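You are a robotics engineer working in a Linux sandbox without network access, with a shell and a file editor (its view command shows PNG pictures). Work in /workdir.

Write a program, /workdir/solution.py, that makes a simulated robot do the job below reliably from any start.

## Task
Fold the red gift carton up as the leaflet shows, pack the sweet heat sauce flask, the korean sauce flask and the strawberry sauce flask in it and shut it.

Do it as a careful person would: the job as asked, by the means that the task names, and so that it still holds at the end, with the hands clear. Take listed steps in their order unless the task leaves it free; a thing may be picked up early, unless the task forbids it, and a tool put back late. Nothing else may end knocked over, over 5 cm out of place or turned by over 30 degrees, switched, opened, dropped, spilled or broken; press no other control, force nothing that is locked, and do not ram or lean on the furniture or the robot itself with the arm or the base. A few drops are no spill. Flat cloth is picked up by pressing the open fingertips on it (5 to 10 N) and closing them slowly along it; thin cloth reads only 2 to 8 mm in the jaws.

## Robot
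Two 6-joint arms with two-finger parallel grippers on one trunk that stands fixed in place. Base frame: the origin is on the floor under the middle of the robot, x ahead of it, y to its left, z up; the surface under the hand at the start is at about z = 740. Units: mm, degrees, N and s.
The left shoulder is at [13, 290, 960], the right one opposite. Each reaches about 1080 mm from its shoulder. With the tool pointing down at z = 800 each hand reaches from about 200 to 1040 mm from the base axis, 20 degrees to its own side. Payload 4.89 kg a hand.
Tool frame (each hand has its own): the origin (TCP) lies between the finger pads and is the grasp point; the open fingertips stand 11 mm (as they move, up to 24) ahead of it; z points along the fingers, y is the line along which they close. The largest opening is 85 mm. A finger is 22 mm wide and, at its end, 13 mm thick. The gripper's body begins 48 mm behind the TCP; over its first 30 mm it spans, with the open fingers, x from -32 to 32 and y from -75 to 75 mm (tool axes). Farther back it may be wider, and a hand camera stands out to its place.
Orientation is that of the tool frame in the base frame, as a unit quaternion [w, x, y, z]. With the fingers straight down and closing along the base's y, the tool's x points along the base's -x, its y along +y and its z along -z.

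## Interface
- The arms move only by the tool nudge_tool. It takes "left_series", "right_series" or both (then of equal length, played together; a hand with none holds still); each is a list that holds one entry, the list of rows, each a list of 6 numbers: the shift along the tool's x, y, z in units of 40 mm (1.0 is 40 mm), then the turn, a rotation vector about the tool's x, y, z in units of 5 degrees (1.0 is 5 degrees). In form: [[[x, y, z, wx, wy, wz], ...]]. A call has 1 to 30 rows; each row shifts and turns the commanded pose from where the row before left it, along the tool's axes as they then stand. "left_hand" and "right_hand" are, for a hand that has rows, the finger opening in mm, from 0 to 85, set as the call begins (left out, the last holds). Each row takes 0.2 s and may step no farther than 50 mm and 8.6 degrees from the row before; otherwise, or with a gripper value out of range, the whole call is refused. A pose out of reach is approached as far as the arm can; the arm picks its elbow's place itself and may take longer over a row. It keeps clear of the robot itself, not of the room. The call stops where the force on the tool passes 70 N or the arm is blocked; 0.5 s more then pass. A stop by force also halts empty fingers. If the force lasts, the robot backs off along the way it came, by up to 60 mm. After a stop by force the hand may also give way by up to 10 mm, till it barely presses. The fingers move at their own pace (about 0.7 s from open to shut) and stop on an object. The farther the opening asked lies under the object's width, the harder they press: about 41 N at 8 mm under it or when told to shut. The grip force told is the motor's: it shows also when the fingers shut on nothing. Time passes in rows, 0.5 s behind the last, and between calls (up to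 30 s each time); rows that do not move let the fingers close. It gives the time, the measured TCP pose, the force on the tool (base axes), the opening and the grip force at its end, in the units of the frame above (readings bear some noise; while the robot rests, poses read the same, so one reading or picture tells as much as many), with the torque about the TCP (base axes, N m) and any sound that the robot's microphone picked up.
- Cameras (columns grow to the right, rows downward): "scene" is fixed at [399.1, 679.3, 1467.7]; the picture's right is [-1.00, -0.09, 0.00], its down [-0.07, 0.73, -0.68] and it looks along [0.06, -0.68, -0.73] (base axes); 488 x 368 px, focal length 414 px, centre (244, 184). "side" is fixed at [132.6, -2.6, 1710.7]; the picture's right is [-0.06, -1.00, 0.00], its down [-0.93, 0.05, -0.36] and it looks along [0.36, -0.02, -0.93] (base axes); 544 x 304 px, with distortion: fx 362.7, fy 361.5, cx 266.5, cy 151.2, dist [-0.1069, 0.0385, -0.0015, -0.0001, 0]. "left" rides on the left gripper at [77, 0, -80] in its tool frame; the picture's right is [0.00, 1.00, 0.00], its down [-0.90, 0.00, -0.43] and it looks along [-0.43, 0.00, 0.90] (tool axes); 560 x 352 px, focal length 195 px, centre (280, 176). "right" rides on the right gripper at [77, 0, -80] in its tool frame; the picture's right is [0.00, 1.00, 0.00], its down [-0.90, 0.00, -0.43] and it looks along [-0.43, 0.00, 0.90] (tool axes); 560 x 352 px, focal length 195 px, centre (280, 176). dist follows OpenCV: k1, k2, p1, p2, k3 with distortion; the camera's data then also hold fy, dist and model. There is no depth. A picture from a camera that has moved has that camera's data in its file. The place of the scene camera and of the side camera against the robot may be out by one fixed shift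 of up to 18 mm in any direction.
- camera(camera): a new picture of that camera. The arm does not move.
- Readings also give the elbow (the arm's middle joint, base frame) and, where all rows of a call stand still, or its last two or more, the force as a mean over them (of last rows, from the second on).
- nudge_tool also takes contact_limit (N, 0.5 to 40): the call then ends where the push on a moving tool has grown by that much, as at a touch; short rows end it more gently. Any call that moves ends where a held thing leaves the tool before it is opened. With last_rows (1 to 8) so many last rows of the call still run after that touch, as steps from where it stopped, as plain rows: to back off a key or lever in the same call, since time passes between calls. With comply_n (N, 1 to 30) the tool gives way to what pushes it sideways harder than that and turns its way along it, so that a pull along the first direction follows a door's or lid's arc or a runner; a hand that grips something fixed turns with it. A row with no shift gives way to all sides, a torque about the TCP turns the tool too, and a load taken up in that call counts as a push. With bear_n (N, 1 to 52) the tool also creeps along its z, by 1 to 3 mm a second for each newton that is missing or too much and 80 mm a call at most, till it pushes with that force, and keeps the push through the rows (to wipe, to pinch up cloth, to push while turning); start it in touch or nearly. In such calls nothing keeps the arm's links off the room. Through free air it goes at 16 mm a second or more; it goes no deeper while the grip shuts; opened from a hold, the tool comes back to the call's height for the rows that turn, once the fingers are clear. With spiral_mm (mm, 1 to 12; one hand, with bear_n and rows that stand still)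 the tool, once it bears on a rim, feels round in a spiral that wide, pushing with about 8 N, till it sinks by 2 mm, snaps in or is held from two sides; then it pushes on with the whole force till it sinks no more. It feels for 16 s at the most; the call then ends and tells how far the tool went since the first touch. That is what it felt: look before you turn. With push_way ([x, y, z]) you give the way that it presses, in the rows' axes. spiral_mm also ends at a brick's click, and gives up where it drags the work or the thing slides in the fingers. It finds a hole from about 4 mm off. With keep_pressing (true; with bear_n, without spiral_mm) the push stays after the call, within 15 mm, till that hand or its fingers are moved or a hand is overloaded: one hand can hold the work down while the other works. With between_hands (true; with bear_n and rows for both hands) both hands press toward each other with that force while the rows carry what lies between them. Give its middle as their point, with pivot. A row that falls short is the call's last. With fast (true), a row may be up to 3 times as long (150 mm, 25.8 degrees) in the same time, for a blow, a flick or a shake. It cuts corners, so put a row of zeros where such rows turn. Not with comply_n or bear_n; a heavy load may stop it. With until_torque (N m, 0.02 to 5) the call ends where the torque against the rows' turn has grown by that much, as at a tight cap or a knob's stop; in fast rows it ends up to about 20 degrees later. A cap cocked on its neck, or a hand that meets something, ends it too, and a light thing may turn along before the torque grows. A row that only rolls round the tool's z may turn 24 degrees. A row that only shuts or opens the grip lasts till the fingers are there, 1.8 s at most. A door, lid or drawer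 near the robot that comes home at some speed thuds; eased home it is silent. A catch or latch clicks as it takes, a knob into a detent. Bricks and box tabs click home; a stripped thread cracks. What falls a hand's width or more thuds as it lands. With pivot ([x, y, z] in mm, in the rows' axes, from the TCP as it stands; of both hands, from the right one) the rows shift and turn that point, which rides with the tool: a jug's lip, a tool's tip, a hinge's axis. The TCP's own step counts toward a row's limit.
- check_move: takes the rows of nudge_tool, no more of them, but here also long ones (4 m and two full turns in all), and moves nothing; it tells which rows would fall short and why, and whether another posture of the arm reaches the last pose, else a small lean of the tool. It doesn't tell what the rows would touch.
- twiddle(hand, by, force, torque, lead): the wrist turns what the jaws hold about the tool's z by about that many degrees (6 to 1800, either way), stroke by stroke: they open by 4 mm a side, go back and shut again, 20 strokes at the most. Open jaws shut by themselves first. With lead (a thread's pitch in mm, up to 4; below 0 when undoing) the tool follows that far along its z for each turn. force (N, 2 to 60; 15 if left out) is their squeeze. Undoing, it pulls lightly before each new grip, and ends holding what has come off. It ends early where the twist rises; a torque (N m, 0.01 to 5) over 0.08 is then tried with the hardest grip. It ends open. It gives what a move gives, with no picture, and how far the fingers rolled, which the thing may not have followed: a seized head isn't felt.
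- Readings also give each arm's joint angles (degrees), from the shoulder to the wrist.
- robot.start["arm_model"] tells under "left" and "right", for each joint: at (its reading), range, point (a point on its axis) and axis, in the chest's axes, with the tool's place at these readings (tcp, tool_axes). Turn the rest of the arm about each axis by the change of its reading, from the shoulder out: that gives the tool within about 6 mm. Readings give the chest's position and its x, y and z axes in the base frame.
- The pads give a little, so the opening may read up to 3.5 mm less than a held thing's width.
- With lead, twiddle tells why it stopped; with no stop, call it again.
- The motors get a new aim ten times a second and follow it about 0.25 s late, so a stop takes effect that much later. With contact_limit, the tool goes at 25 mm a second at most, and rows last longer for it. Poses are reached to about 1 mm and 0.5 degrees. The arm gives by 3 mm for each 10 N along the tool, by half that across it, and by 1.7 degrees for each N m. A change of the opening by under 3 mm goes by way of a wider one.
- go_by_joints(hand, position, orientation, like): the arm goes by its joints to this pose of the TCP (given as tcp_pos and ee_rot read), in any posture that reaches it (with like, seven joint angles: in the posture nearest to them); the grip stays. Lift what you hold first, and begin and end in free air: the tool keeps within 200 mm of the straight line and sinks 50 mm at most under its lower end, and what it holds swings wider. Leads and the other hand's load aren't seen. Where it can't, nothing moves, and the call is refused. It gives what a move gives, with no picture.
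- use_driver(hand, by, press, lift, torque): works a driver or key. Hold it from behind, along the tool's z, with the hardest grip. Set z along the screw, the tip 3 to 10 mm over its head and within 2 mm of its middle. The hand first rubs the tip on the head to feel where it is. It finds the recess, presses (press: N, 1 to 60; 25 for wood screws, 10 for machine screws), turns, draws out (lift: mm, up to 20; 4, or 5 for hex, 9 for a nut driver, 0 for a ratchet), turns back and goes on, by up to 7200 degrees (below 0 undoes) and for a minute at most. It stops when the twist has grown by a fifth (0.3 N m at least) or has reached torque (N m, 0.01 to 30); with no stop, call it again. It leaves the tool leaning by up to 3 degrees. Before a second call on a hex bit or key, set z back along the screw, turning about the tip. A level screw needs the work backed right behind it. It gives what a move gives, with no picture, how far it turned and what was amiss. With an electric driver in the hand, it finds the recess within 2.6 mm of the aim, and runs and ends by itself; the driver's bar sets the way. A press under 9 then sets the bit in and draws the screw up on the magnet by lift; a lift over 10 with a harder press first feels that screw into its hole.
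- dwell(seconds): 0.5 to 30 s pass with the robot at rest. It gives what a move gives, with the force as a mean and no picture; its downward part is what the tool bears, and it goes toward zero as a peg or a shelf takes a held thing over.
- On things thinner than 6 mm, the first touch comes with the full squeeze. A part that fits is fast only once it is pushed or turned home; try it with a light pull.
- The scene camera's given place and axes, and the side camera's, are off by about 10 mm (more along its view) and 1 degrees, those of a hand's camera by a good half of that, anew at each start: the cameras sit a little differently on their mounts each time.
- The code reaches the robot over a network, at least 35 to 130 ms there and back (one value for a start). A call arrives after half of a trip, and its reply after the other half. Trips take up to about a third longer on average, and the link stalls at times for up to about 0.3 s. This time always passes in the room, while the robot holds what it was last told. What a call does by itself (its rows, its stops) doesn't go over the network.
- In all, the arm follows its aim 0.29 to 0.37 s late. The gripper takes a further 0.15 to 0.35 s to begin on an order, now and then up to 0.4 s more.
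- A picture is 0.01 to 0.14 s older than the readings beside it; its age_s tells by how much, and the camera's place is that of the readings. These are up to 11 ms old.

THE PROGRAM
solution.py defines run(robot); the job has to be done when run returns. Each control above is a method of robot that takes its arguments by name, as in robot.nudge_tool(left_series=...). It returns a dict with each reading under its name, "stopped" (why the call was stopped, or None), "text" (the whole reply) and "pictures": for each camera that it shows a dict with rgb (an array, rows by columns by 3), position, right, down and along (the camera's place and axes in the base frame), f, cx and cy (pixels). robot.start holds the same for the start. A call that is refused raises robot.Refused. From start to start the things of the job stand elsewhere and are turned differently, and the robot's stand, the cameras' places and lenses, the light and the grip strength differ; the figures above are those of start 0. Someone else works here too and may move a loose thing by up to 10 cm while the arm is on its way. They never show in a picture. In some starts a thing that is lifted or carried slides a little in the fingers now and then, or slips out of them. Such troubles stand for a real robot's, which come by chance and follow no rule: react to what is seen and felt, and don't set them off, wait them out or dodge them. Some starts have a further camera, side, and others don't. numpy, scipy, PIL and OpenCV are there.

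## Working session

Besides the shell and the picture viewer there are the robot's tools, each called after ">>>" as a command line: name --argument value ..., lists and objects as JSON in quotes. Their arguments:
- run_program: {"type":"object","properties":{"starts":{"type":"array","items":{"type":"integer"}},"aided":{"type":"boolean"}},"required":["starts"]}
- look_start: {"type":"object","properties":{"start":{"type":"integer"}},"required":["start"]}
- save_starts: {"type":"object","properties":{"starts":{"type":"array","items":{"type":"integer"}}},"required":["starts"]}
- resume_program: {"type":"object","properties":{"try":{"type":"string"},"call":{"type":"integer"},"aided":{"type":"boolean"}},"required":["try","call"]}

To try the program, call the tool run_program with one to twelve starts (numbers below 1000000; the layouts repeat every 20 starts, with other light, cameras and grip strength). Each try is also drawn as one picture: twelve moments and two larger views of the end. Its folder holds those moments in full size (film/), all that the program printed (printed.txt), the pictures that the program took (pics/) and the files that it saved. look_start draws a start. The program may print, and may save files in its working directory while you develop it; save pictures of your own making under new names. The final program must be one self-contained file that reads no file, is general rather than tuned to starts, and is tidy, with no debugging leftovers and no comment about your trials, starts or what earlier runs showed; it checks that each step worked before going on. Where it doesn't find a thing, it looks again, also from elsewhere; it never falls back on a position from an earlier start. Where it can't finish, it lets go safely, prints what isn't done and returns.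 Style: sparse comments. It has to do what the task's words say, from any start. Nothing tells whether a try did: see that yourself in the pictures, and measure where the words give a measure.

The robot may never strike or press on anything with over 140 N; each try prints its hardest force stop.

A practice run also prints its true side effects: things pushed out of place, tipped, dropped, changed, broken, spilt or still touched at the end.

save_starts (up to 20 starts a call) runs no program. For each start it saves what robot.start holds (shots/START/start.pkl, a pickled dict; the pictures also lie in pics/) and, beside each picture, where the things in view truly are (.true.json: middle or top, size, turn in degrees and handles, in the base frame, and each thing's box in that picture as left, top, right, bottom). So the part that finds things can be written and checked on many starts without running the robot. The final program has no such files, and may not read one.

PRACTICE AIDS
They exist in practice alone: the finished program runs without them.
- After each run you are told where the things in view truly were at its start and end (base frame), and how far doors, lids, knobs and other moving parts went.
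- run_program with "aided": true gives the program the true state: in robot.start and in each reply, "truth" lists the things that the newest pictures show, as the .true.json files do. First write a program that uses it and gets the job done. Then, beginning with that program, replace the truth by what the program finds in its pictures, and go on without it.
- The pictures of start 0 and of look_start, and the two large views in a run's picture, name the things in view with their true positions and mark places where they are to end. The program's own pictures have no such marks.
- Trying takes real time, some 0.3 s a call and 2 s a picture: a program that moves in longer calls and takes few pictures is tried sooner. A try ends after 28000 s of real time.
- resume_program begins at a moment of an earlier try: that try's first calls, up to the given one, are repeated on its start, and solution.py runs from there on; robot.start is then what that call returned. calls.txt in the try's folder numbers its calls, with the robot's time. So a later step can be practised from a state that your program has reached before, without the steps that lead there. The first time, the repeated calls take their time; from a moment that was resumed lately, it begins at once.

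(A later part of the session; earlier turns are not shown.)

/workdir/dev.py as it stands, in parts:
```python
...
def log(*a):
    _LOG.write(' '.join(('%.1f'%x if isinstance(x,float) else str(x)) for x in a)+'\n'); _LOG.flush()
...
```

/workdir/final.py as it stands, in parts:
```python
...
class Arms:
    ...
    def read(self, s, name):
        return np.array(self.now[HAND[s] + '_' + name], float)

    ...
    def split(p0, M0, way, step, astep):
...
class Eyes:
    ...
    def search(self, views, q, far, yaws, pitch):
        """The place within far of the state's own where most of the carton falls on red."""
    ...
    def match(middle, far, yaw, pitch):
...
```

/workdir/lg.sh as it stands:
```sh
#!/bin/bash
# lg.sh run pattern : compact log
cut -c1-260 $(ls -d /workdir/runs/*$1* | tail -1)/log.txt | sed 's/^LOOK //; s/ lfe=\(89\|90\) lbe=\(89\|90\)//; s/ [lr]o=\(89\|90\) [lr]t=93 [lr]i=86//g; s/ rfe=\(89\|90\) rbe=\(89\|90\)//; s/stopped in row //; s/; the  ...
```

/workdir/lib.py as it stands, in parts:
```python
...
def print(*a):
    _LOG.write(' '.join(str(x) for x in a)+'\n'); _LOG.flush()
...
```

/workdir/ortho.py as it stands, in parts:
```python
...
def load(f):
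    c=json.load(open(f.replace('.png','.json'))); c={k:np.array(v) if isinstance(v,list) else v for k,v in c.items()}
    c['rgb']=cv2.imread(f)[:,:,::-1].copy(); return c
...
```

```bash
cd /workdir; ./lg.sh 050_start316 | sed -n '/^flap:/,$p' | grep -E "STOP|go l" | sed 's/ other.*//' | cut -c1-100 | head -12; echo; python3 - <<'EOF'
import glob,re,collections
c=collections.defaultdict(list)
for f in glob.glob('runs/05[0-3]*/log.txt'):
    L=open(f).read().split('\n')
    for i,l in enumerate(L):
        m=re.search(r'STOP.*\((left|right) hand\): the held',l)
        if m:
            for n in L[i+1:i+12]:
                k=re.match(r'  (\w+):\d+ \w+ (l|r) .* g ([\d.]+)',n)
                if k and k.group(2)==m.group(1)[0]: c[k.group(1)].append(round(float(k.group(3)))); break
for k,v in c.items(): print(k,sorted(collections.Counter(v).items()))
EOF
grep -m2 "left the tool" runs/053_start367/log.txt; sed -n '425,430p' runs/053_start367/calls.txt; python3 -c "
import json,glob
for t in json.load(open(glob.glob('shots/15/pics/*right*.true.json')[0]))['things']:
    if 'flask' in t['name']: print({k:v for k,v in t.items() if k not in('box',)})" 2>&1 | cut -c1-200
```

```text
 lift:662 go l [-86. -17. 83.4] F [-0.1 0.7 -1.1] g 0.3
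 STOP 11 (left hand): the held thing left the tool
 STOP 6 (left hand): the held thing left the tool
 STOP 4 (left hand): the held thing left the tool
 STOP 5 (left hand): the held thing left the tool
 shut:1260 go l [-9.7 -28.3 87.2] F [-3.1 1.1 3. ] g 56.1
 shut:1263 go l [-9.8 -25.5 79.5] F [-1.1 2.1 8.8] g 57.5
 shut:1264 go l [-8.9 -28.1 104.3] F [-0.5 -0.4 0.5] g 56.1

tuck [(13, 1), (16, 27), (17, 65), (18, 3), (24, 4), (25, 8), (32, 1)]
bear [(11, 8), (13, 1), (14, 1), (17, 1)]
ear [(7, 1), (9, 2), (10, 8), (67, 1)]
stow [(0, 4)]
shut [(56, 5), (57, 2)]
lift [(68, 1), (69, 8), (70, 1)]
close [(56, 2), (71, 2)]
   STOP stopped in row 2 (right hand): the held thing left the tool; the commanded pose is now the measured one
   STOP stopped in row 3 (right hand): the held thing left the tool; the commanded pose is now the measured one
425 729.6 s nudge_tool
426 732.0 s nudge_tool
427 734.5 s nudge_tool
428 737.6 s nudge_tool
429 739.4 s nudge_tool
430 742.4 s nudge_tool
{'name': 'sweet heat sauce flask', 'centre': [573.0, -113.0, 752.0], 'size': [98.0, 50.0, 17.0], 'yaw': 175.0, 'tilt': 0, 'foot_top_z': [744.0, 761.0]}
{'name': 'korean sauce flask', 'centre': [561.0, -194.0, 752.0], 'size': [98.0, 50.0, 17.0], 'yaw': 168.0, 'tilt': 0, 'foot_top_z': [744.0, 761.0]}
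{'name': 'strawberry sauce flask', 'centre': [549.0, -275.0, 752.0], 'size': [98.0, 50.0, 17.0], 'yaw': 174.0, 'tilt': 0, 'foot_top_z': [744.0, 761.0]}
{'name': 'cream flask tray', 'centre': [564.0, -195.0, 747.0], 'size': [160.0, 260.0, 14.0], 'yaw': 172.0, 'tilt': 0, 'foot_top_z': [740.0, 754.0]}
```

```bash
cd /workdir && ls && cat b.sh && wc -l *.py
```

```text
b.sh
core.py
dev.py
dry.py
e1.py
e10.py
e11.py
e12.py
e2.py
e3.py
e4.py
e5.py
e6.py
e7.py
e8.py
e9.py
eyes.py
feas.py
final.py
flask.py
flask_v1.py
fo.py
ft.py
fv.py
hands.py
ht.py
it.py
job.py
job_old.py
kin.py
last.sh
lay.py
lg.sh
lib.py
lib0.py
lid.py
log.txt
logs.sh
m.py
mock.py
mont.py
old
ortho.py
pics
pt.py
runs
shots
show.py
sn.py
solution.py
start0
t1.py
t2.py
t3.py
t4.py
t5.py
t6.py
t7.py
table.py
tr.py
tt.py
tt2.py
v
vp.py
vt.py
vt2.py
vw.py
cat core.py eyes.py flask.py table.py hands.py job.py lid.py > final.py
if [ "$1" = final ]; then cp final.py solution.py; else cat final.py dev.py > solution.py; [ "$1" = short ] && echo SHORT=1 >> solution.py; [ "$1" = exp ] && echo EXP=1 >> solution.py; fi
wc -l solution.py
   154 core.py
    95 dev.py
    37 dry.py
    33 e1.py
    49 e10.py
    38 e11.py
    28 e12.py
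    27 e2.py
    33 e3.py
    31 e4.py
    27 e5.py
    20 e6.py
    50 e7.py
    27 e8.py
    62 e9.py
   233 eyes.py
    94 feas.py
  1334 final.py
    43 flask.py
    35 flask_v1.py
    21 fo.py
    31 ft.py
    14 fv.py
   204 hands.py
    22 ht.py
    13 it.py
   367 job.py
    70 job_old.py
    35 kin.py
    24 lay.py
    95 lib.py
    13 lib0.py
   261 lid.py
    47 m.py
    91 mock.py
    14 mont.py
    32 ortho.py
    12 pt.py
    12 show.py
     8 sn.py
  1430 solution.py
    10 t1.py
    13 t2.py
    15 t3.py
    15 t4.py
     7 t5.py
    21 t6.py
    11 t7.py
    72 table.py
     6 tr.py
    28 tt.py
    12 tt2.py
    13 vp.py
    37 vt.py
    15 vt2.py
    19 vw.py
  5560 total
```

```bash
cd /workdir && cat core.py hands.py
```

```text
import re
from collections import namedtuple
from contextlib import suppress
from functools import partial

import cv2
import numpy as np
from scipy.spatial.transform import Rotation as Rot

TABLE = 740.0
HAND = {-1: 'left', 1: 'right'}
L, R = -1, 1


def vec(*v):
    return np.array(v, float)


EX, EY, EZ = np.eye(3)
GIVE = vec(0.15, 0.15, 0.3)  # mm for each newton, along the tool's axes


def unit(v):
    v = np.asarray(v, float)
    return v / np.linalg.norm(v)


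def turn(axis, deg):
    return Rot.from_rotvec(unit(axis) * np.radians(deg)).as_matrix()


def cos(deg):
    return np.cos(np.radians(deg))


def sin(deg):
    return np.sin(np.radians(deg))


def tan(deg):
    return np.tan(np.radians(deg))


def tool(xdir, lean=(0, 0, 0)):
    """Tool axes, fingers down; lean is how far the body stands off the tips per unit of height."""
    z = -unit(EZ + np.asarray(lean, float))
    x = unit(xdir - z * (z @ xdir))
    return np.c_[x, np.cross(z, x), z]


def reach(gap):
    """How far the fingertips stand ahead of the TCP."""
    return np.sqrt(57.5 ** 2 - (gap / 2 - 5.7) ** 2) - 33.1


def steps(a, b, size):
    return np.linspace(a, b, 1 + max(1, int(np.ceil(abs(b - a) / size))))[1:]


def sweep(pose, size, *stations):
    """The poses from station to station, each station being pose's arguments."""
    pairs = zip(np.array(stations, float), np.array(stations[1:], float))
    return [pose(*(a + (b - a) * t)) for a, b in pairs for t in steps(0, 1, size / abs(b - a).max())]


class Failed(Exception):
    pass


class Arms:
    def __init__(self, robot):
        self.robot = robot
        self.now = dict(robot.start)
        self.gap = {s: 85.0 for s in HAND}
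        self.pressing = {}
        self.clicks = 0

    def read(self, s, name):
        return np.array(self.now[HAND[s] + '_' + name], float)

    def pose(self, s):
        w, x, y, z = self.read(s, 'ee_rot')
        return self.read(s, 'tcp_pos'), Rot.from_quat([x, y, z, w]).as_matrix()

    def force(self, s):
        return self.read(s, 'mean force' if HAND[s] + '_mean force' in self.now else 'force')

    def take(self, reply):
        self.now = {k: v for k, v in self.now.items() if 'mean force' not in k}
        self.now.update(reply)
        self.clicks += 'click' in reply['text']
        return reply

    def aim(self, s):
        """The pose that the arm is told to hold: the measured one, less what it gives under load."""
        p, M = self.pose(s)
        return p - M @ (M.T @ self.force(s) * GIVE), M

    @staticmethod
    def split(p0, M0, way, step, astep):
        out = []
        for p1, M1 in way:
            w = Rot.from_matrix(M0.T @ M1).as_rotvec()
            n = int(max(1, np.ceil(np.linalg.norm(p1 - p0) / step), np.ceil(np.degrees(np.linalg.norm(w)) / astep)))
            out += [(p0 + (p1 - p0) * i / n, M0 @ Rot.from_rotvec(w * i / n).as_matrix()) for i in range(1, n + 1)]
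            p0, M0 = p1, M1
        return out

    @staticmethod
    def rows(p0, M0, poses):
        out = []
        for p, M in poses:
            w = np.degrees(Rot.from_matrix(M0.T @ M).as_rotvec())
            out.append([float(v) for v in np.r_[M0.T @ (p - p0) / 40, w / 5]])
            p0, M0 = p, M
        return out

    def play(self, ways, gaps=None, step=42, astep=7.5, wait=0, still=0, loaded=False, **options):
        """Takes each hand of ways through its TCP poses, with rows at rest before (wait) and after (still)."""
        loaded = loaded or 'bear_n' in options
        at = {s: self.pose(s) if loaded else self.aim(s) for s in ways}
        poses = {s: [at[s]] * wait + self.split(*at[s], ways[s] or [at[s]], step, astep) for s in ways}
        n = max(map(len, poses.values())) + still
        poses = {s: (poses[s] + poses[s][-1:] * n)[:n] for s in ways}
        self.gap.update(gaps or {})
        done = calls = 0
        while done < n:
            self.keep_hold(ways)
            size = int(np.ceil((n - done) / np.ceil((n - done) / 24)))
            args = dict(options)
            for s in ways:
                origin = at[s] if loaded else self.aim(s)
                part = poses[s][done:done + size]
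                args[HAND[s] + '_series'] = [self.rows(*origin, self.split(*origin, part[:1], 49, 8.5) + part[1:])]
                at[s] = part[-1]
                if not calls and s in (gaps or {}):
                    args[HAND[s] + '_hand'] = float(gaps[s])
            series = [v[0] for k, v in args.items() if k.endswith('_series')]
            for rows in series:
                rows += [[0.0] * 6] * (max(map(len, series)) - len(rows))
            reply = self.take(self.robot.nudge_tool(**args))
            calls += 1
            if 'out of reach' in reply['text']:
                raise Failed('a hand cannot reach its place')
            stop = reply['stopped'] or ''
            if calls < 12 and ('left the tool' in stop or any('(%s hand)' % HAND[s] in stop for s in HAND if s not in ways)):
                row = re.search(r'row (\d+)', stop)
                done += min(size - 1, max(0, int(row.group(1)) - 2)) if row else 0
                at = {s: self.pose(s) for s in ways}
            elif stop:
                break
            else:
                done += size
        return reply


def wall_way(deg):
    return vec(0, cos(deg), sin(deg))


class Hands(Arms):
    """Works in the carton's frame: origin under the middle of the floor, x to the right, y toward the lid."""

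    def __init__(self, robot):
        super().__init__(robot)
        self.eyes = Eyes()
        self.index = self.eyes.shape.index
        self.q, self.doubt, self.drift = np.zeros((3, 3 + len(self.index)))
        self.table = self.views = None

    @property
    def O(self):
        return vec(*self.q[:2], TABLE)

    @property
    def C(self):
        return turn(EZ, self.q[2])

    def picture(self, s):
        return self.eyes.view(s, self.take(self.robot.camera(camera=HAND[s]))['pictures'][HAND[s]])

    def angle(self, name):
        return self.q[self.index[name]]

    def expect(self, angles, doubt=7, drift=2.5):
        for name, deg in angles.items():
            k = self.index[name]
            self.q[k], self.doubt[k], self.drift[k] = deg, doubt, drift

    def look(self, *others, shift=3):
        """Measures the carton; others are sets of angles that it may have instead. Returns how much of it matches."""
        self.views = views = [self.picture(s) for s in HAND]
        doubt = np.hypot(self.doubt, np.r_[shift, shift, shift / 3, self.drift[3:] + 0.2])
        best = self.eyes.fit(views, self.q, doubt)
        if best.share < 0.65:
            moved = self.eyes.search(views, self.q, 112, range(-36, 37, 6), 8)
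            best = max(best, self.eyes.fit(views, moved, np.maximum(doubt, np.r_[8, 8, 4, 0 * doubt[3:]])), key=lambda fit: fit.score)
        for angles in others:
            q, wide = np.r_[best.q[:3], self.q[3:]], doubt.copy()
            for name, deg in angles.items():
                q[self.index[name]], wide[self.index[name]] = deg, 10
            other = self.eyes.fit(views, q, wide)
            q[:] = best.q
            for name in angles:
                q[self.index[name]] = other.q[self.index[name]]
            if other.score > best.score + 5 and self.eyes.favour(views, best.q, q) > 40:
                best = other
        if best.share > 0.5:
            self.q, self.doubt = best.q, np.minimum(best.doubt, 8)
        return best.share

    def confirm(self, name, low, high, *instead):
        """Whether a crease is seen to stand within these bounds, rather than at one of the angles instead."""
        return self.look(*({name: deg} for deg in instead)) > 0.5 and low <= self.angle(name) <= high

    def world(self, tip, M, gap):
        return self.O + self.C @ (tip - M[:, 2] * reach(gap)), self.C @ M

    def local(self, p):
        return self.C.T @ (p - self.O)

    def axes(self, s):
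        return self.C.T @ self.pose(s)[1]

    def opening(self, s):
        return float(self.read(s, 'finger_gap'))

    def tip(self, s):
        p, M = self.pose(s)
        return self.local(p + M[:, 2] * reach(self.opening(s)))

    def felt(self, s):
        return self.C.T @ self.force(s)

    def go(self, s, way, gap=None, **options):
        """Takes the middle of the fingertips along way, a list of (place, tool axes)."""
        g = self.opening(s) if gap is None else gap
        if 'push_way' in options:
            options['push_way'] = [float(v) for v in self.axes(s).T @ unit(options['push_way'])]
        return self.play({s: [self.world(p, M, g) for p, M in way]}, None if gap is None else {s: gap}, **options)

    def shift(self, s, d, **options):
        return self.go(s, [(self.tip(s) + d, self.axes(s))], **options)

    def grip(self, s, gap, rows=3):
        self.play({s: []}, {s: gap}, still=rows)
        return self.opening(s)

    def on_card(self, s):
        return 1.5 < self.opening(s) < 6

    def route(self, s, tip, M, gap, height):
        """TCP poses up to height, over to the place and down to it; the wrist rolls by way of its middle."""
        def parts(A):
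            lean = Rot.align_vectors([A[:, 2]], [-EZ])[0]
            x = lean.inv().apply(A[:, 0])
            least = 50 if s == R else -10
            return np.r_[lean.as_rotvec(), (np.degrees(np.arctan2(x[1], x[0])) - least) % 360 + least]

        (p0, M0), (p1, M1) = self.pose(s), self.world(tip, M, gap)
        a, b = (np.r_[p[:2], max(p[2], TABLE + height + 20)] for p in (p0, p1))
        u, v = parts(M0), parts(M1)
        n = max(np.linalg.norm(b - a) / 44, np.hypot(v[3] - u[3], np.degrees(np.linalg.norm(v[:3] - u[:3]))) / 7, 1)
        way = [(a, M0)] if a[2] > p0[2] + 1 else []
        for t in steps(0, 1, 1 / n):
            w = u + (v - u) * t
            way.append((a + (b - a) * t, Rot.from_rotvec(w[:3]).as_matrix() @ tool(vec(cos(w[3]), sin(w[3]), 0))))
        return way + ([(p1, M1)] if b[2] > p1[2] + 1 else [])

    def travel(self, places, height=110, late=None):
        """Takes each hand of places, {hand: (tips, axes, opening)}, there through free air."""
        for s in set(self.pressing) & set(places):
            self.lift(s)
        ways = {s: self.route(s, *place, height) for s, place in places.items()}
        if late:
            ways[late] = [self.pose(late)] * 5 + ways[late]
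        if self.play(ways, {s: place[2] for s, place in places.items()}, step=46, astep=8)['stopped']:
            raise Failed('a hand met something on its way')

    def approach(self, places, height=110, late=None, restore=None):
        """Travels and looks. Where the carton has been moved meanwhile, calls restore and follows it."""
        for _ in range(3):
            self.travel(places, height, late)
            before = self.q[:3].copy()
            self.look()
            if Table.apart(before, self.q[:3]) < 14:
                return
            if restore:
                restore()

    def hold_down(self, s, force=40, level=3):
        tip, M = self.tip(s), self.axes(s)
        tip[2] = level + 1 + 11 * abs(M[2, 0])
        self.go(s, [(tip, M)])
        self.press(s, force)

    def press(self, s, force):
        """Leaves the hand bearing straight down by the arm's own give."""
        before = self.force(s)
        for _ in range(5):
            lack = force - self.felt(s)[2]
            if abs(lack) < 0.15 * force:
                self.pressing[s] = force
                return
            p, M = self.pose(s)
            aside = (self.force(s) - before) * (0.22, 0.22, 0)
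            self.play({s: [(p - M @ (M[2] * lack * GIVE) + aside, M)]}, step=4, still=2, loaded=True)
        raise Failed('a hand cannot hold the carton down')

    def keep_hold(self, moving):
        for s in set(self.pressing) - set(moving):
            if self.felt(s)[2] < self.pressing[s] / 2:
                self.press(s, self.pressing.pop(s))

    def lift(self, s):
        rise = 14 + 0.3 * self.pressing.pop(s, 0)
        self.go(s, [(self.tip(s) + EZ * rise, self.axes(s))], self.gap[s] and self.gap[s] + 5, loaded=True)

    @staticmethod
    def behind(hinge, u, n, length, r, M, half=13):
        """The middle of a fingertip that bears, r from its hinge, on a panel that runs along u and faces n."""
        corners = np.array([M @ vec(x, y, 0) for x in (-11, 11) for y in (-half, half)])
        depth = corners @ n
        w = np.exp((depth.min() - depth) / 2)
        corner = w @ corners / w.sum()
        up = -M[:, 2]
        clear = max(0, -(length - r) * (up @ n) / (up @ u)) if up @ u > 0.3 else 0
        return hinge + u * (r - corner @ u) + n * (1.5 + clear - depth.min())

    def raise_edge(self, s, edge, out, lengths, M):
        """Presses the fingers' side on a flat panel's cut end and swings it up by friction."""
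        def way(deg):
            return out * cos(deg) + EZ * sin(deg)

        push = 13
        start = edge + out * 17
        parts = (0, 0.6, 1.3, 2, 3, 4, 5.5, 7, 9, 11, 13, 15, 17, 20), np.arange(20, 45, 3), np.arange(44, 60, 3)
        for _ in range(3):
            self.go(s, [(start + EZ * 4, M)])
            for _ in range(3):
                if self.tip(s)[2] > 2:
                    self.go(s, [(start - EZ * 6, M)], contact_limit=3, step=1.5)
            for _ in range(5):
                self.go(s, [], still=4, bear_n=push, push_way=-out)
                if self.felt(s) @ out > 4:
                    break
            for part, length in zip(parts, lengths):
                p, A = self.tip(s) - length * way(part[0]), self.axes(s)
                along = way((part[0] + part[-1]) / 2)
                self.go(s, [(p + length * way(t), A) for t in part[1:]], wait=3 * (part[0] == 0), bear_n=push, push_way=-along)
                slipped = part[0] == 0 and self.felt(s) @ along < 4
                if slipped:
                    break
            self.go(s, [(self.tip(s) + out * 6 + EZ * 4, M), (start + out * 8 + EZ * self.tip(s)[2], M)])
            if not slipped:
                return
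            self.look()
        raise Failed('an edge does not come up')
```

```bash
cd /workdir && cat lid.py
```

```text
class Job(Walls):
    """Packs the box and shuts it."""

    def seek(self, name):
        """Looks for a flask from one place after another, over the tray and on the way to the box."""
        x = max(400, self.table.front + 180)
        for dx, y, roll in ((0, -130, 0), (80, -200, 25), (40, 40, 0), (110, -60, -50), (20, 150, -30), (0, -220, 50)):
            M = self.C.T @ turn(EZ, roll) @ tool(-EX)
            self.travel({R: (self.local(vec(x + dx, y, TABLE + 190)), M, 85)}, 170)
            found = find_flask(self.picture(R), name, vec(x + dx, y), 260)
            if found and found[0][0] < self.table.back - 240 and (abs(self.local(found[0])[:2]) > (85, 55)).any():
                yield found

    def pick(self, name, place, yaw):
        def above(height, along=0):
            axis = end * vec(cos(yaw), sin(yaw), 0)
            return vec(*self.local(place + axis * along)[:2], height), self.C.T @ tool(axis)

        for height, along, gap in ((70, 0, 70), (105, -30, 70), (70, 0, 66), (120, 30, 60), (70, 0, 58), (70, 0, 66)):
            end = 1 if cos(yaw - 225) > 0 else -1  # keeps the wrist off its stops
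            self.travel({R: (*above(height, along), gap)}, 130)
            found = find_flask(self.picture(R), name, place, 110)
            if found:
                moved = np.linalg.norm(found[0] - place) > 15 or cos(found[1] - yaw) < cos(15)
                place, yaw = found
                if not moved:
                    # The open fingers stay over the tray's rim; they go deeper once they are close to the flask.
                    low = 16.5 - 5 * (self.table.room(self.table.things, [(0, 0)], place) > 5)
                    self.go(R, [above(55), above(32)], step=20)
                    self.go(R, [above(low)], step=5, contact_limit=6)
                    if self.tip(R)[2] > low + 3:
                        self.go(R, [above(self.tip(R)[2] + 6)])
                    self.grip(R, 55, 2)
                    self.go(R, [above(low - 7)], step=2, contact_limit=4)
                    if 44 < self.grip(R, 0) < 54:
                        return True
                    self.go(R, [above(70)], gap, wait=3, step=20)
            elif height > 70:
                break
        return False

    def stow(self, name, level):
        """Carries the held flask low over the table and sets it into the box. Returns whether it got there."""
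        M, place = tool(EX), vec(0, -3, 0)
        over = self.world(place + EZ * 100, M, 50)
        if self.tip(R)[0] > 200:
            way = self.route(R, vec(195, -3, 42), M, 50, 42) + [self.world(vec(150, -3, 100), M, 50), over]
        else:
            way = self.route(R, place + EZ * 100, M, 50, 100)
        self.play({R: way}, still=1, step=44)
        arrived = self.opening(R) > 40
        self.look()
        if self.opening(R) > 40:
            found = find_flask(self.views[1], name, self.pose(R)[0], 25, self.tip(R)[2] + 12)
            if found:
                place[0] = (self.tip(R) - self.local(found[0]))[0]
            self.go(R, [(place + EZ * 100, M), (place + EZ * 62, M)], step=20)
            self.go(R, [(place + EZ * max(31, 7 + 17 * level), M)], step=5, contact_limit=3)
        self.go(R, [(self.tip(R) + EZ * 2, M), (place + EZ * 110, M)], 57, wait=3, step=30)
        return arrived

    def on_top(self, level):
        """Whether this flask's label shows in the box, and not that of the one packed before it."""
        for tip in (vec(0, -3, 110), vec(-25, -20, 130)):
            self.travel({R: (tip, tool(EX), 85)}, 130)
            view = self.picture(R)
            seen = [k for k in range(level + 1) if find_flask(view, FLASKS[k], self.O, 40, 20 + 17 * k)]
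            if seen == [level]:
                return True
        return False

    def pack(self, level):
        name = FLASKS[level]
        for _ in range(6):
            if not any(self.pick(name, *found) for found in self.seek(name)):
                break
            if self.stow(name, level):
                return
        if not self.on_top(level):
            raise Failed('the %s flask cannot be picked up' % name)

    @staticmethod
    def edgewise(wall, lid, d, flap=None):
        """Fingertips astride the lid, d from its hinge, or astride the tuck flap, d from the flap's hinge."""
        z = -wall_way(lid + (flap or 0))
        p = vec(0, 51.5, 1.5) + 71 * wall_way(wall) - z * d + (0 if flap is None else 99.7 * wall_way(lid))
        y = np.cross(EX, z)
        return p, turn(y, 0 if flap is None else 25) @ np.c_[-EX, y, z]

    def raise_lid(self):
        """Forks the tuck flap's left edge, swings the lid upright and takes it between the fingers."""
        def at(deg, off, depth=25):
            z = vec(sin(50), 0, -cos(50))
            y = unit(np.cross(wall_way(deg), z))
            return self.edgewise(self.angle('back'), deg, 135)[0] - EX * 66.5 + z * depth - y * off, np.c_[np.cross(y, z), y, z]

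        self.approach({L: (*at(self.slope(), 10, -30), 70), R: (vec(81, -22, 92), tool(-EY, -EY * 0.3), 0)}, 150)
        self.hold_down(R, 20, 75)
        self.go(L, [at(self.slope(), 10)], step=20)
        self.go(L, [at(t, 33) for t in steps(self.slope(), 86, 7)], step=25)
        self.go(L, [at(90, 0)], 10, step=11, still=1)
        self.go(L, [self.edgewise(self.angle('back'), 90, d) for d in (118, 97)], step=20)
        self.go(L, [self.edgewise(self.angle('back'), 90, 94)], 0, still=2)
        if not self.on_card(L):
            raise Failed('the lid cannot be gripped')
        self.travel({R: (vec(190, 40, 150), tool(EX, EX), 0)}, 100)
        self.go(L, [self.edgewise(88, t, 94) for t in np.r_[steps(90, 122, 7), steps(122, 90, 7)]])
        self.expect({'back': 87, 'lid': 4, 'flap': -1}, 3)

    def slope(self):
        return self.angle('back') + self.angle('lid')

    def take_lid(self, s):
        p, M = self.edgewise(88, 90, 125)
        self.approach({s: (p + s * EX * 125, M, 76)}, 175)
        self.go(s, [(p, M)], step=30)
        self.go(s, [(p, M), self.edgewise(88, 90, 97)], 10, wait=3, step=15)
        self.go(s, [self.edgewise(88, 90, 94)], 0, still=2)
        if not self.on_card(s):
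            raise Failed('the lid cannot be gripped')

    def wing(self, s):
        def at(deg):
            M = tool(s * EX, vec(s, np.interp(deg, (70, 150), (0, -0.85)), 0))
            u, n = s * EX * cos(deg) - EY * sin(deg), s * EX * sin(deg) + EY * cos(deg)
            return self.behind(vec(72 * s, 55, 128), u, n, 62, 42, M), M

        name = HAND[s] + ' wing'
        for _ in range(3):
            p, M = at(-16)
            self.travel({s: (p + s * EX * 50, M, 0)}, 160)
            self.go(s, [(p, M)] + sweep(at, 8, [-16], [170]), step=25, still=15)
            p, M = at(80)
            self.go(s, sweep(at, 8, [170], [80]) + [(p + s * EX * 70, M)], step=30)
            self.travel({s: (vec(s * 125, -30, 195), tool(-EY, -EY * 0.4), 0)}, 140)
            self.expect({name: 88})
            if self.confirm(name, 76, 115, 60, 30, 0):
                return
        raise Failed('the %s does not stay folded' % name)

    def wings(self):
        self.raise_lid()
        self.wing(R)
        p, M = self.edgewise(88, 90, 112)
        self.go(L, [(p, M), (p - EX * 250, M)], 40, wait=3)
        self.take_lid(R)
        self.wing(L)

    def hold_rim(self, s):
        """Holds the box down by a side wall without pushing that wall inward."""
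        self.approach({s: (vec(s * 88, -15, 92), tool(s * EX, s * EX * tan(21)), 0)}, 100)
        self.hold_down(s, 28, 68)
        for _ in range(3):
            push = self.felt(s)[0]
            if s * push > 3:
                self.shift(s, EX * push * 0.25, still=2, loaded=True)

    def flap(self):
        self.hold_rim(L)
        self.go(R, [self.edgewise(88, 90, 120), self.edgewise(88, 90, 24, 0)], 16, wait=2, step=16)
        self.grip(R, 0, 2)
        self.go(R, [self.edgewise(88, np.interp(t, (0, 50), (90, 62)), 24, t) for t in steps(0, 116, 7)])
        self.go(R, [self.edgewise(88, np.interp(t, (62, 116), (98, 62)), 24, t) for t in steps(116, 62, 7)])
        self.go(R, [self.edgewise(88, 98, 95, 62)], 30, wait=2, step=25)
        self.expect({'lid': 6, 'flap': 58})
        if not self.confirm('flap', 40, 100, 25, 0):
            raise Failed('the tuck flap does not stay folded')

    def closing(self, gap):
        """One finger bears on the lid and the other on the tuck flap, which it steers in behind the front wall."""
        def on_lid(lid, r):
            return vec(-10, 53, 72.5) + (99.7 - r) * wall_way(lid) + 1.5 * wall_way(lid - 90)

        def astride(lid, flap, r):
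            a = on_lid(lid, np.sqrt((gap - 2) ** 2 - (r * sin(flap)) ** 2) - r * cos(flap))
            b = on_lid(lid, 0) - 1.5 * wall_way(lid - 90) + r * wall_way(lid + flap) + 1.5 * wall_way(lid + flap - 90)
            y = unit(a - b)
            return (a + b) / 2, np.c_[-EX, y, np.cross(y, EX)]

        # The lid goes first: bent forward, it is stiff enough for the flap to be folded against it.
        first = np.clip(self.slope() - 4, 60, 86), 80, 50
        stations = (100, 73, 48), (116, 76, 47), (124, 90, 47), (127, 106, 47), (131, 122, 45), (140, 121, 43), (152, 118, 42)
        p, M = astride(*first)
        steer = [(p - M[:, 2] * 45, M), (p, M)] + sweep(astride, 5, first, *stations)
        flat = tool(-EX, EY * tan(10))
        push = [(on_lid(t, 45) - flat[:, 1] * gap / 2, flat) for t in (153, 156, 160, 164, 168, 172)]
        return steer + push if self.slope() < 150 else push

    def close(self, gap=56):
        self.approach({L: (*self.closing(gap)[0], gap)}, 240)
        way = self.closing(gap)
        self.go(L, way, step=8, astep=4, contact_limit=16)
        if np.linalg.norm(self.tip(L) - way[-1][0]) < 6:
            self.go(L, [], still=8, bear_n=15, push_way=-EZ)
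        tip, M = self.tip(L), self.axes(L)
        self.go(L, [(tip - M[:, 2] * d, M) for d in (*range(3, 31, 3), 45, 70)], loaded=True)

    def reopen(self):
        """Pushes a half-shut lid back by the tuck flap's end, so that it comes to rest upright."""
        def at(lid, off=0):
            M = tool(-EX, EY * tan(np.interp(lid, (80, 140), (28, -5))))
            return self.edgewise(self.angle('back'), lid, 65, self.angle('flap'))[0] + M @ (10, -13 - off, 18), M

        self.approach({L: (*at(self.slope(), 25), 0)}, 205)
        self.go(L, [at(self.slope(), 25)] + sweep(at, 6, [self.slope()], [60], [100]) + [at(100, 25)], step=20)
        self.go(L, [(self.tip(L) - EX * 130, self.axes(L))])

    def inspect(self):
        """Whether the box is shut, seen from so high up that the fingers do not hide a raised lid."""
        def votes(angles):
            q = self.q.copy()
            q[[self.index['lid'], self.index['flap']]] = angles
            return self.eyes.favour(views, self.q, q)

        self.travel({s: (vec(s * 160, -10, 205), tool(s * EX, s * EX * tan(38)), 0) for s in HAND}, 200, R)
        views = [self.picture(s) for s in HAND]
        self.expect({'back': 87, 'lid': 92, 'flap': 88}, 3, 1)
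        lid, flap = max([(92, 88)] + [(lid, flap) for lid in range(-40, 85, 6) for flap in (58, 100)], key=votes)
        self.expect({'lid': lid, 'flap': flap})
        return self.look() > 0.6 and self.slope() > 172

    def shut(self):
        self.go(R, [(vec(190, -40, 205), tool(-EY))], 0)
        for _ in range(6):
            self.hold_rim(R)
            if 108 < self.slope() < 150:
                self.reopen()
            else:
                self.close()
            if self.inspect():
                return
        raise Failed('the lid does not stay shut')

    def let_go(self):
        self.pressing.clear()
        for s in HAND:
            with suppress(Failed, self.robot.Refused):
                if self.gap[s] == 0 and self.opening(s) > 40:
                    self.shift(s, EZ * (10 - self.tip(s)[2]), step=5, contact_limit=3)
                p, M = self.pose(s)
                if p[2] < TABLE + 260:
                    away = p - M[:, 2] * 45
                    self.play({s: [(away, M), (away + EZ * 90, M)]}, {s: 62}, wait=4, step=15)


def run(robot):
    job = Job(robot)
    stages = [('find the carton', job.survey), ('raise the back wall', job.back_wall), ('raise the front wall', job.front_wall),
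              ('fold the ears in', job.ears), ('raise the outer walls', job.outer_walls), ('lock the inner walls', job.inner_walls),
              *(('pack the %s flask' % name, partial(job.pack, k)) for k, name in enumerate(FLASKS)),
              ('fold the wings', job.wings), ('fold the tuck flap', job.flap), ('shut the lid', job.shut)]
    for k, (_, stage) in enumerate(stages):
        try:
            stage()
        except (Failed, robot.Refused) as trouble:
            job.let_go()
            print('Stopped: %s. Not done: %s.' % (trouble, ', '.join(what for what, _ in stages[k:])))
            return
    print('The carton is folded, packed and shut.')
```

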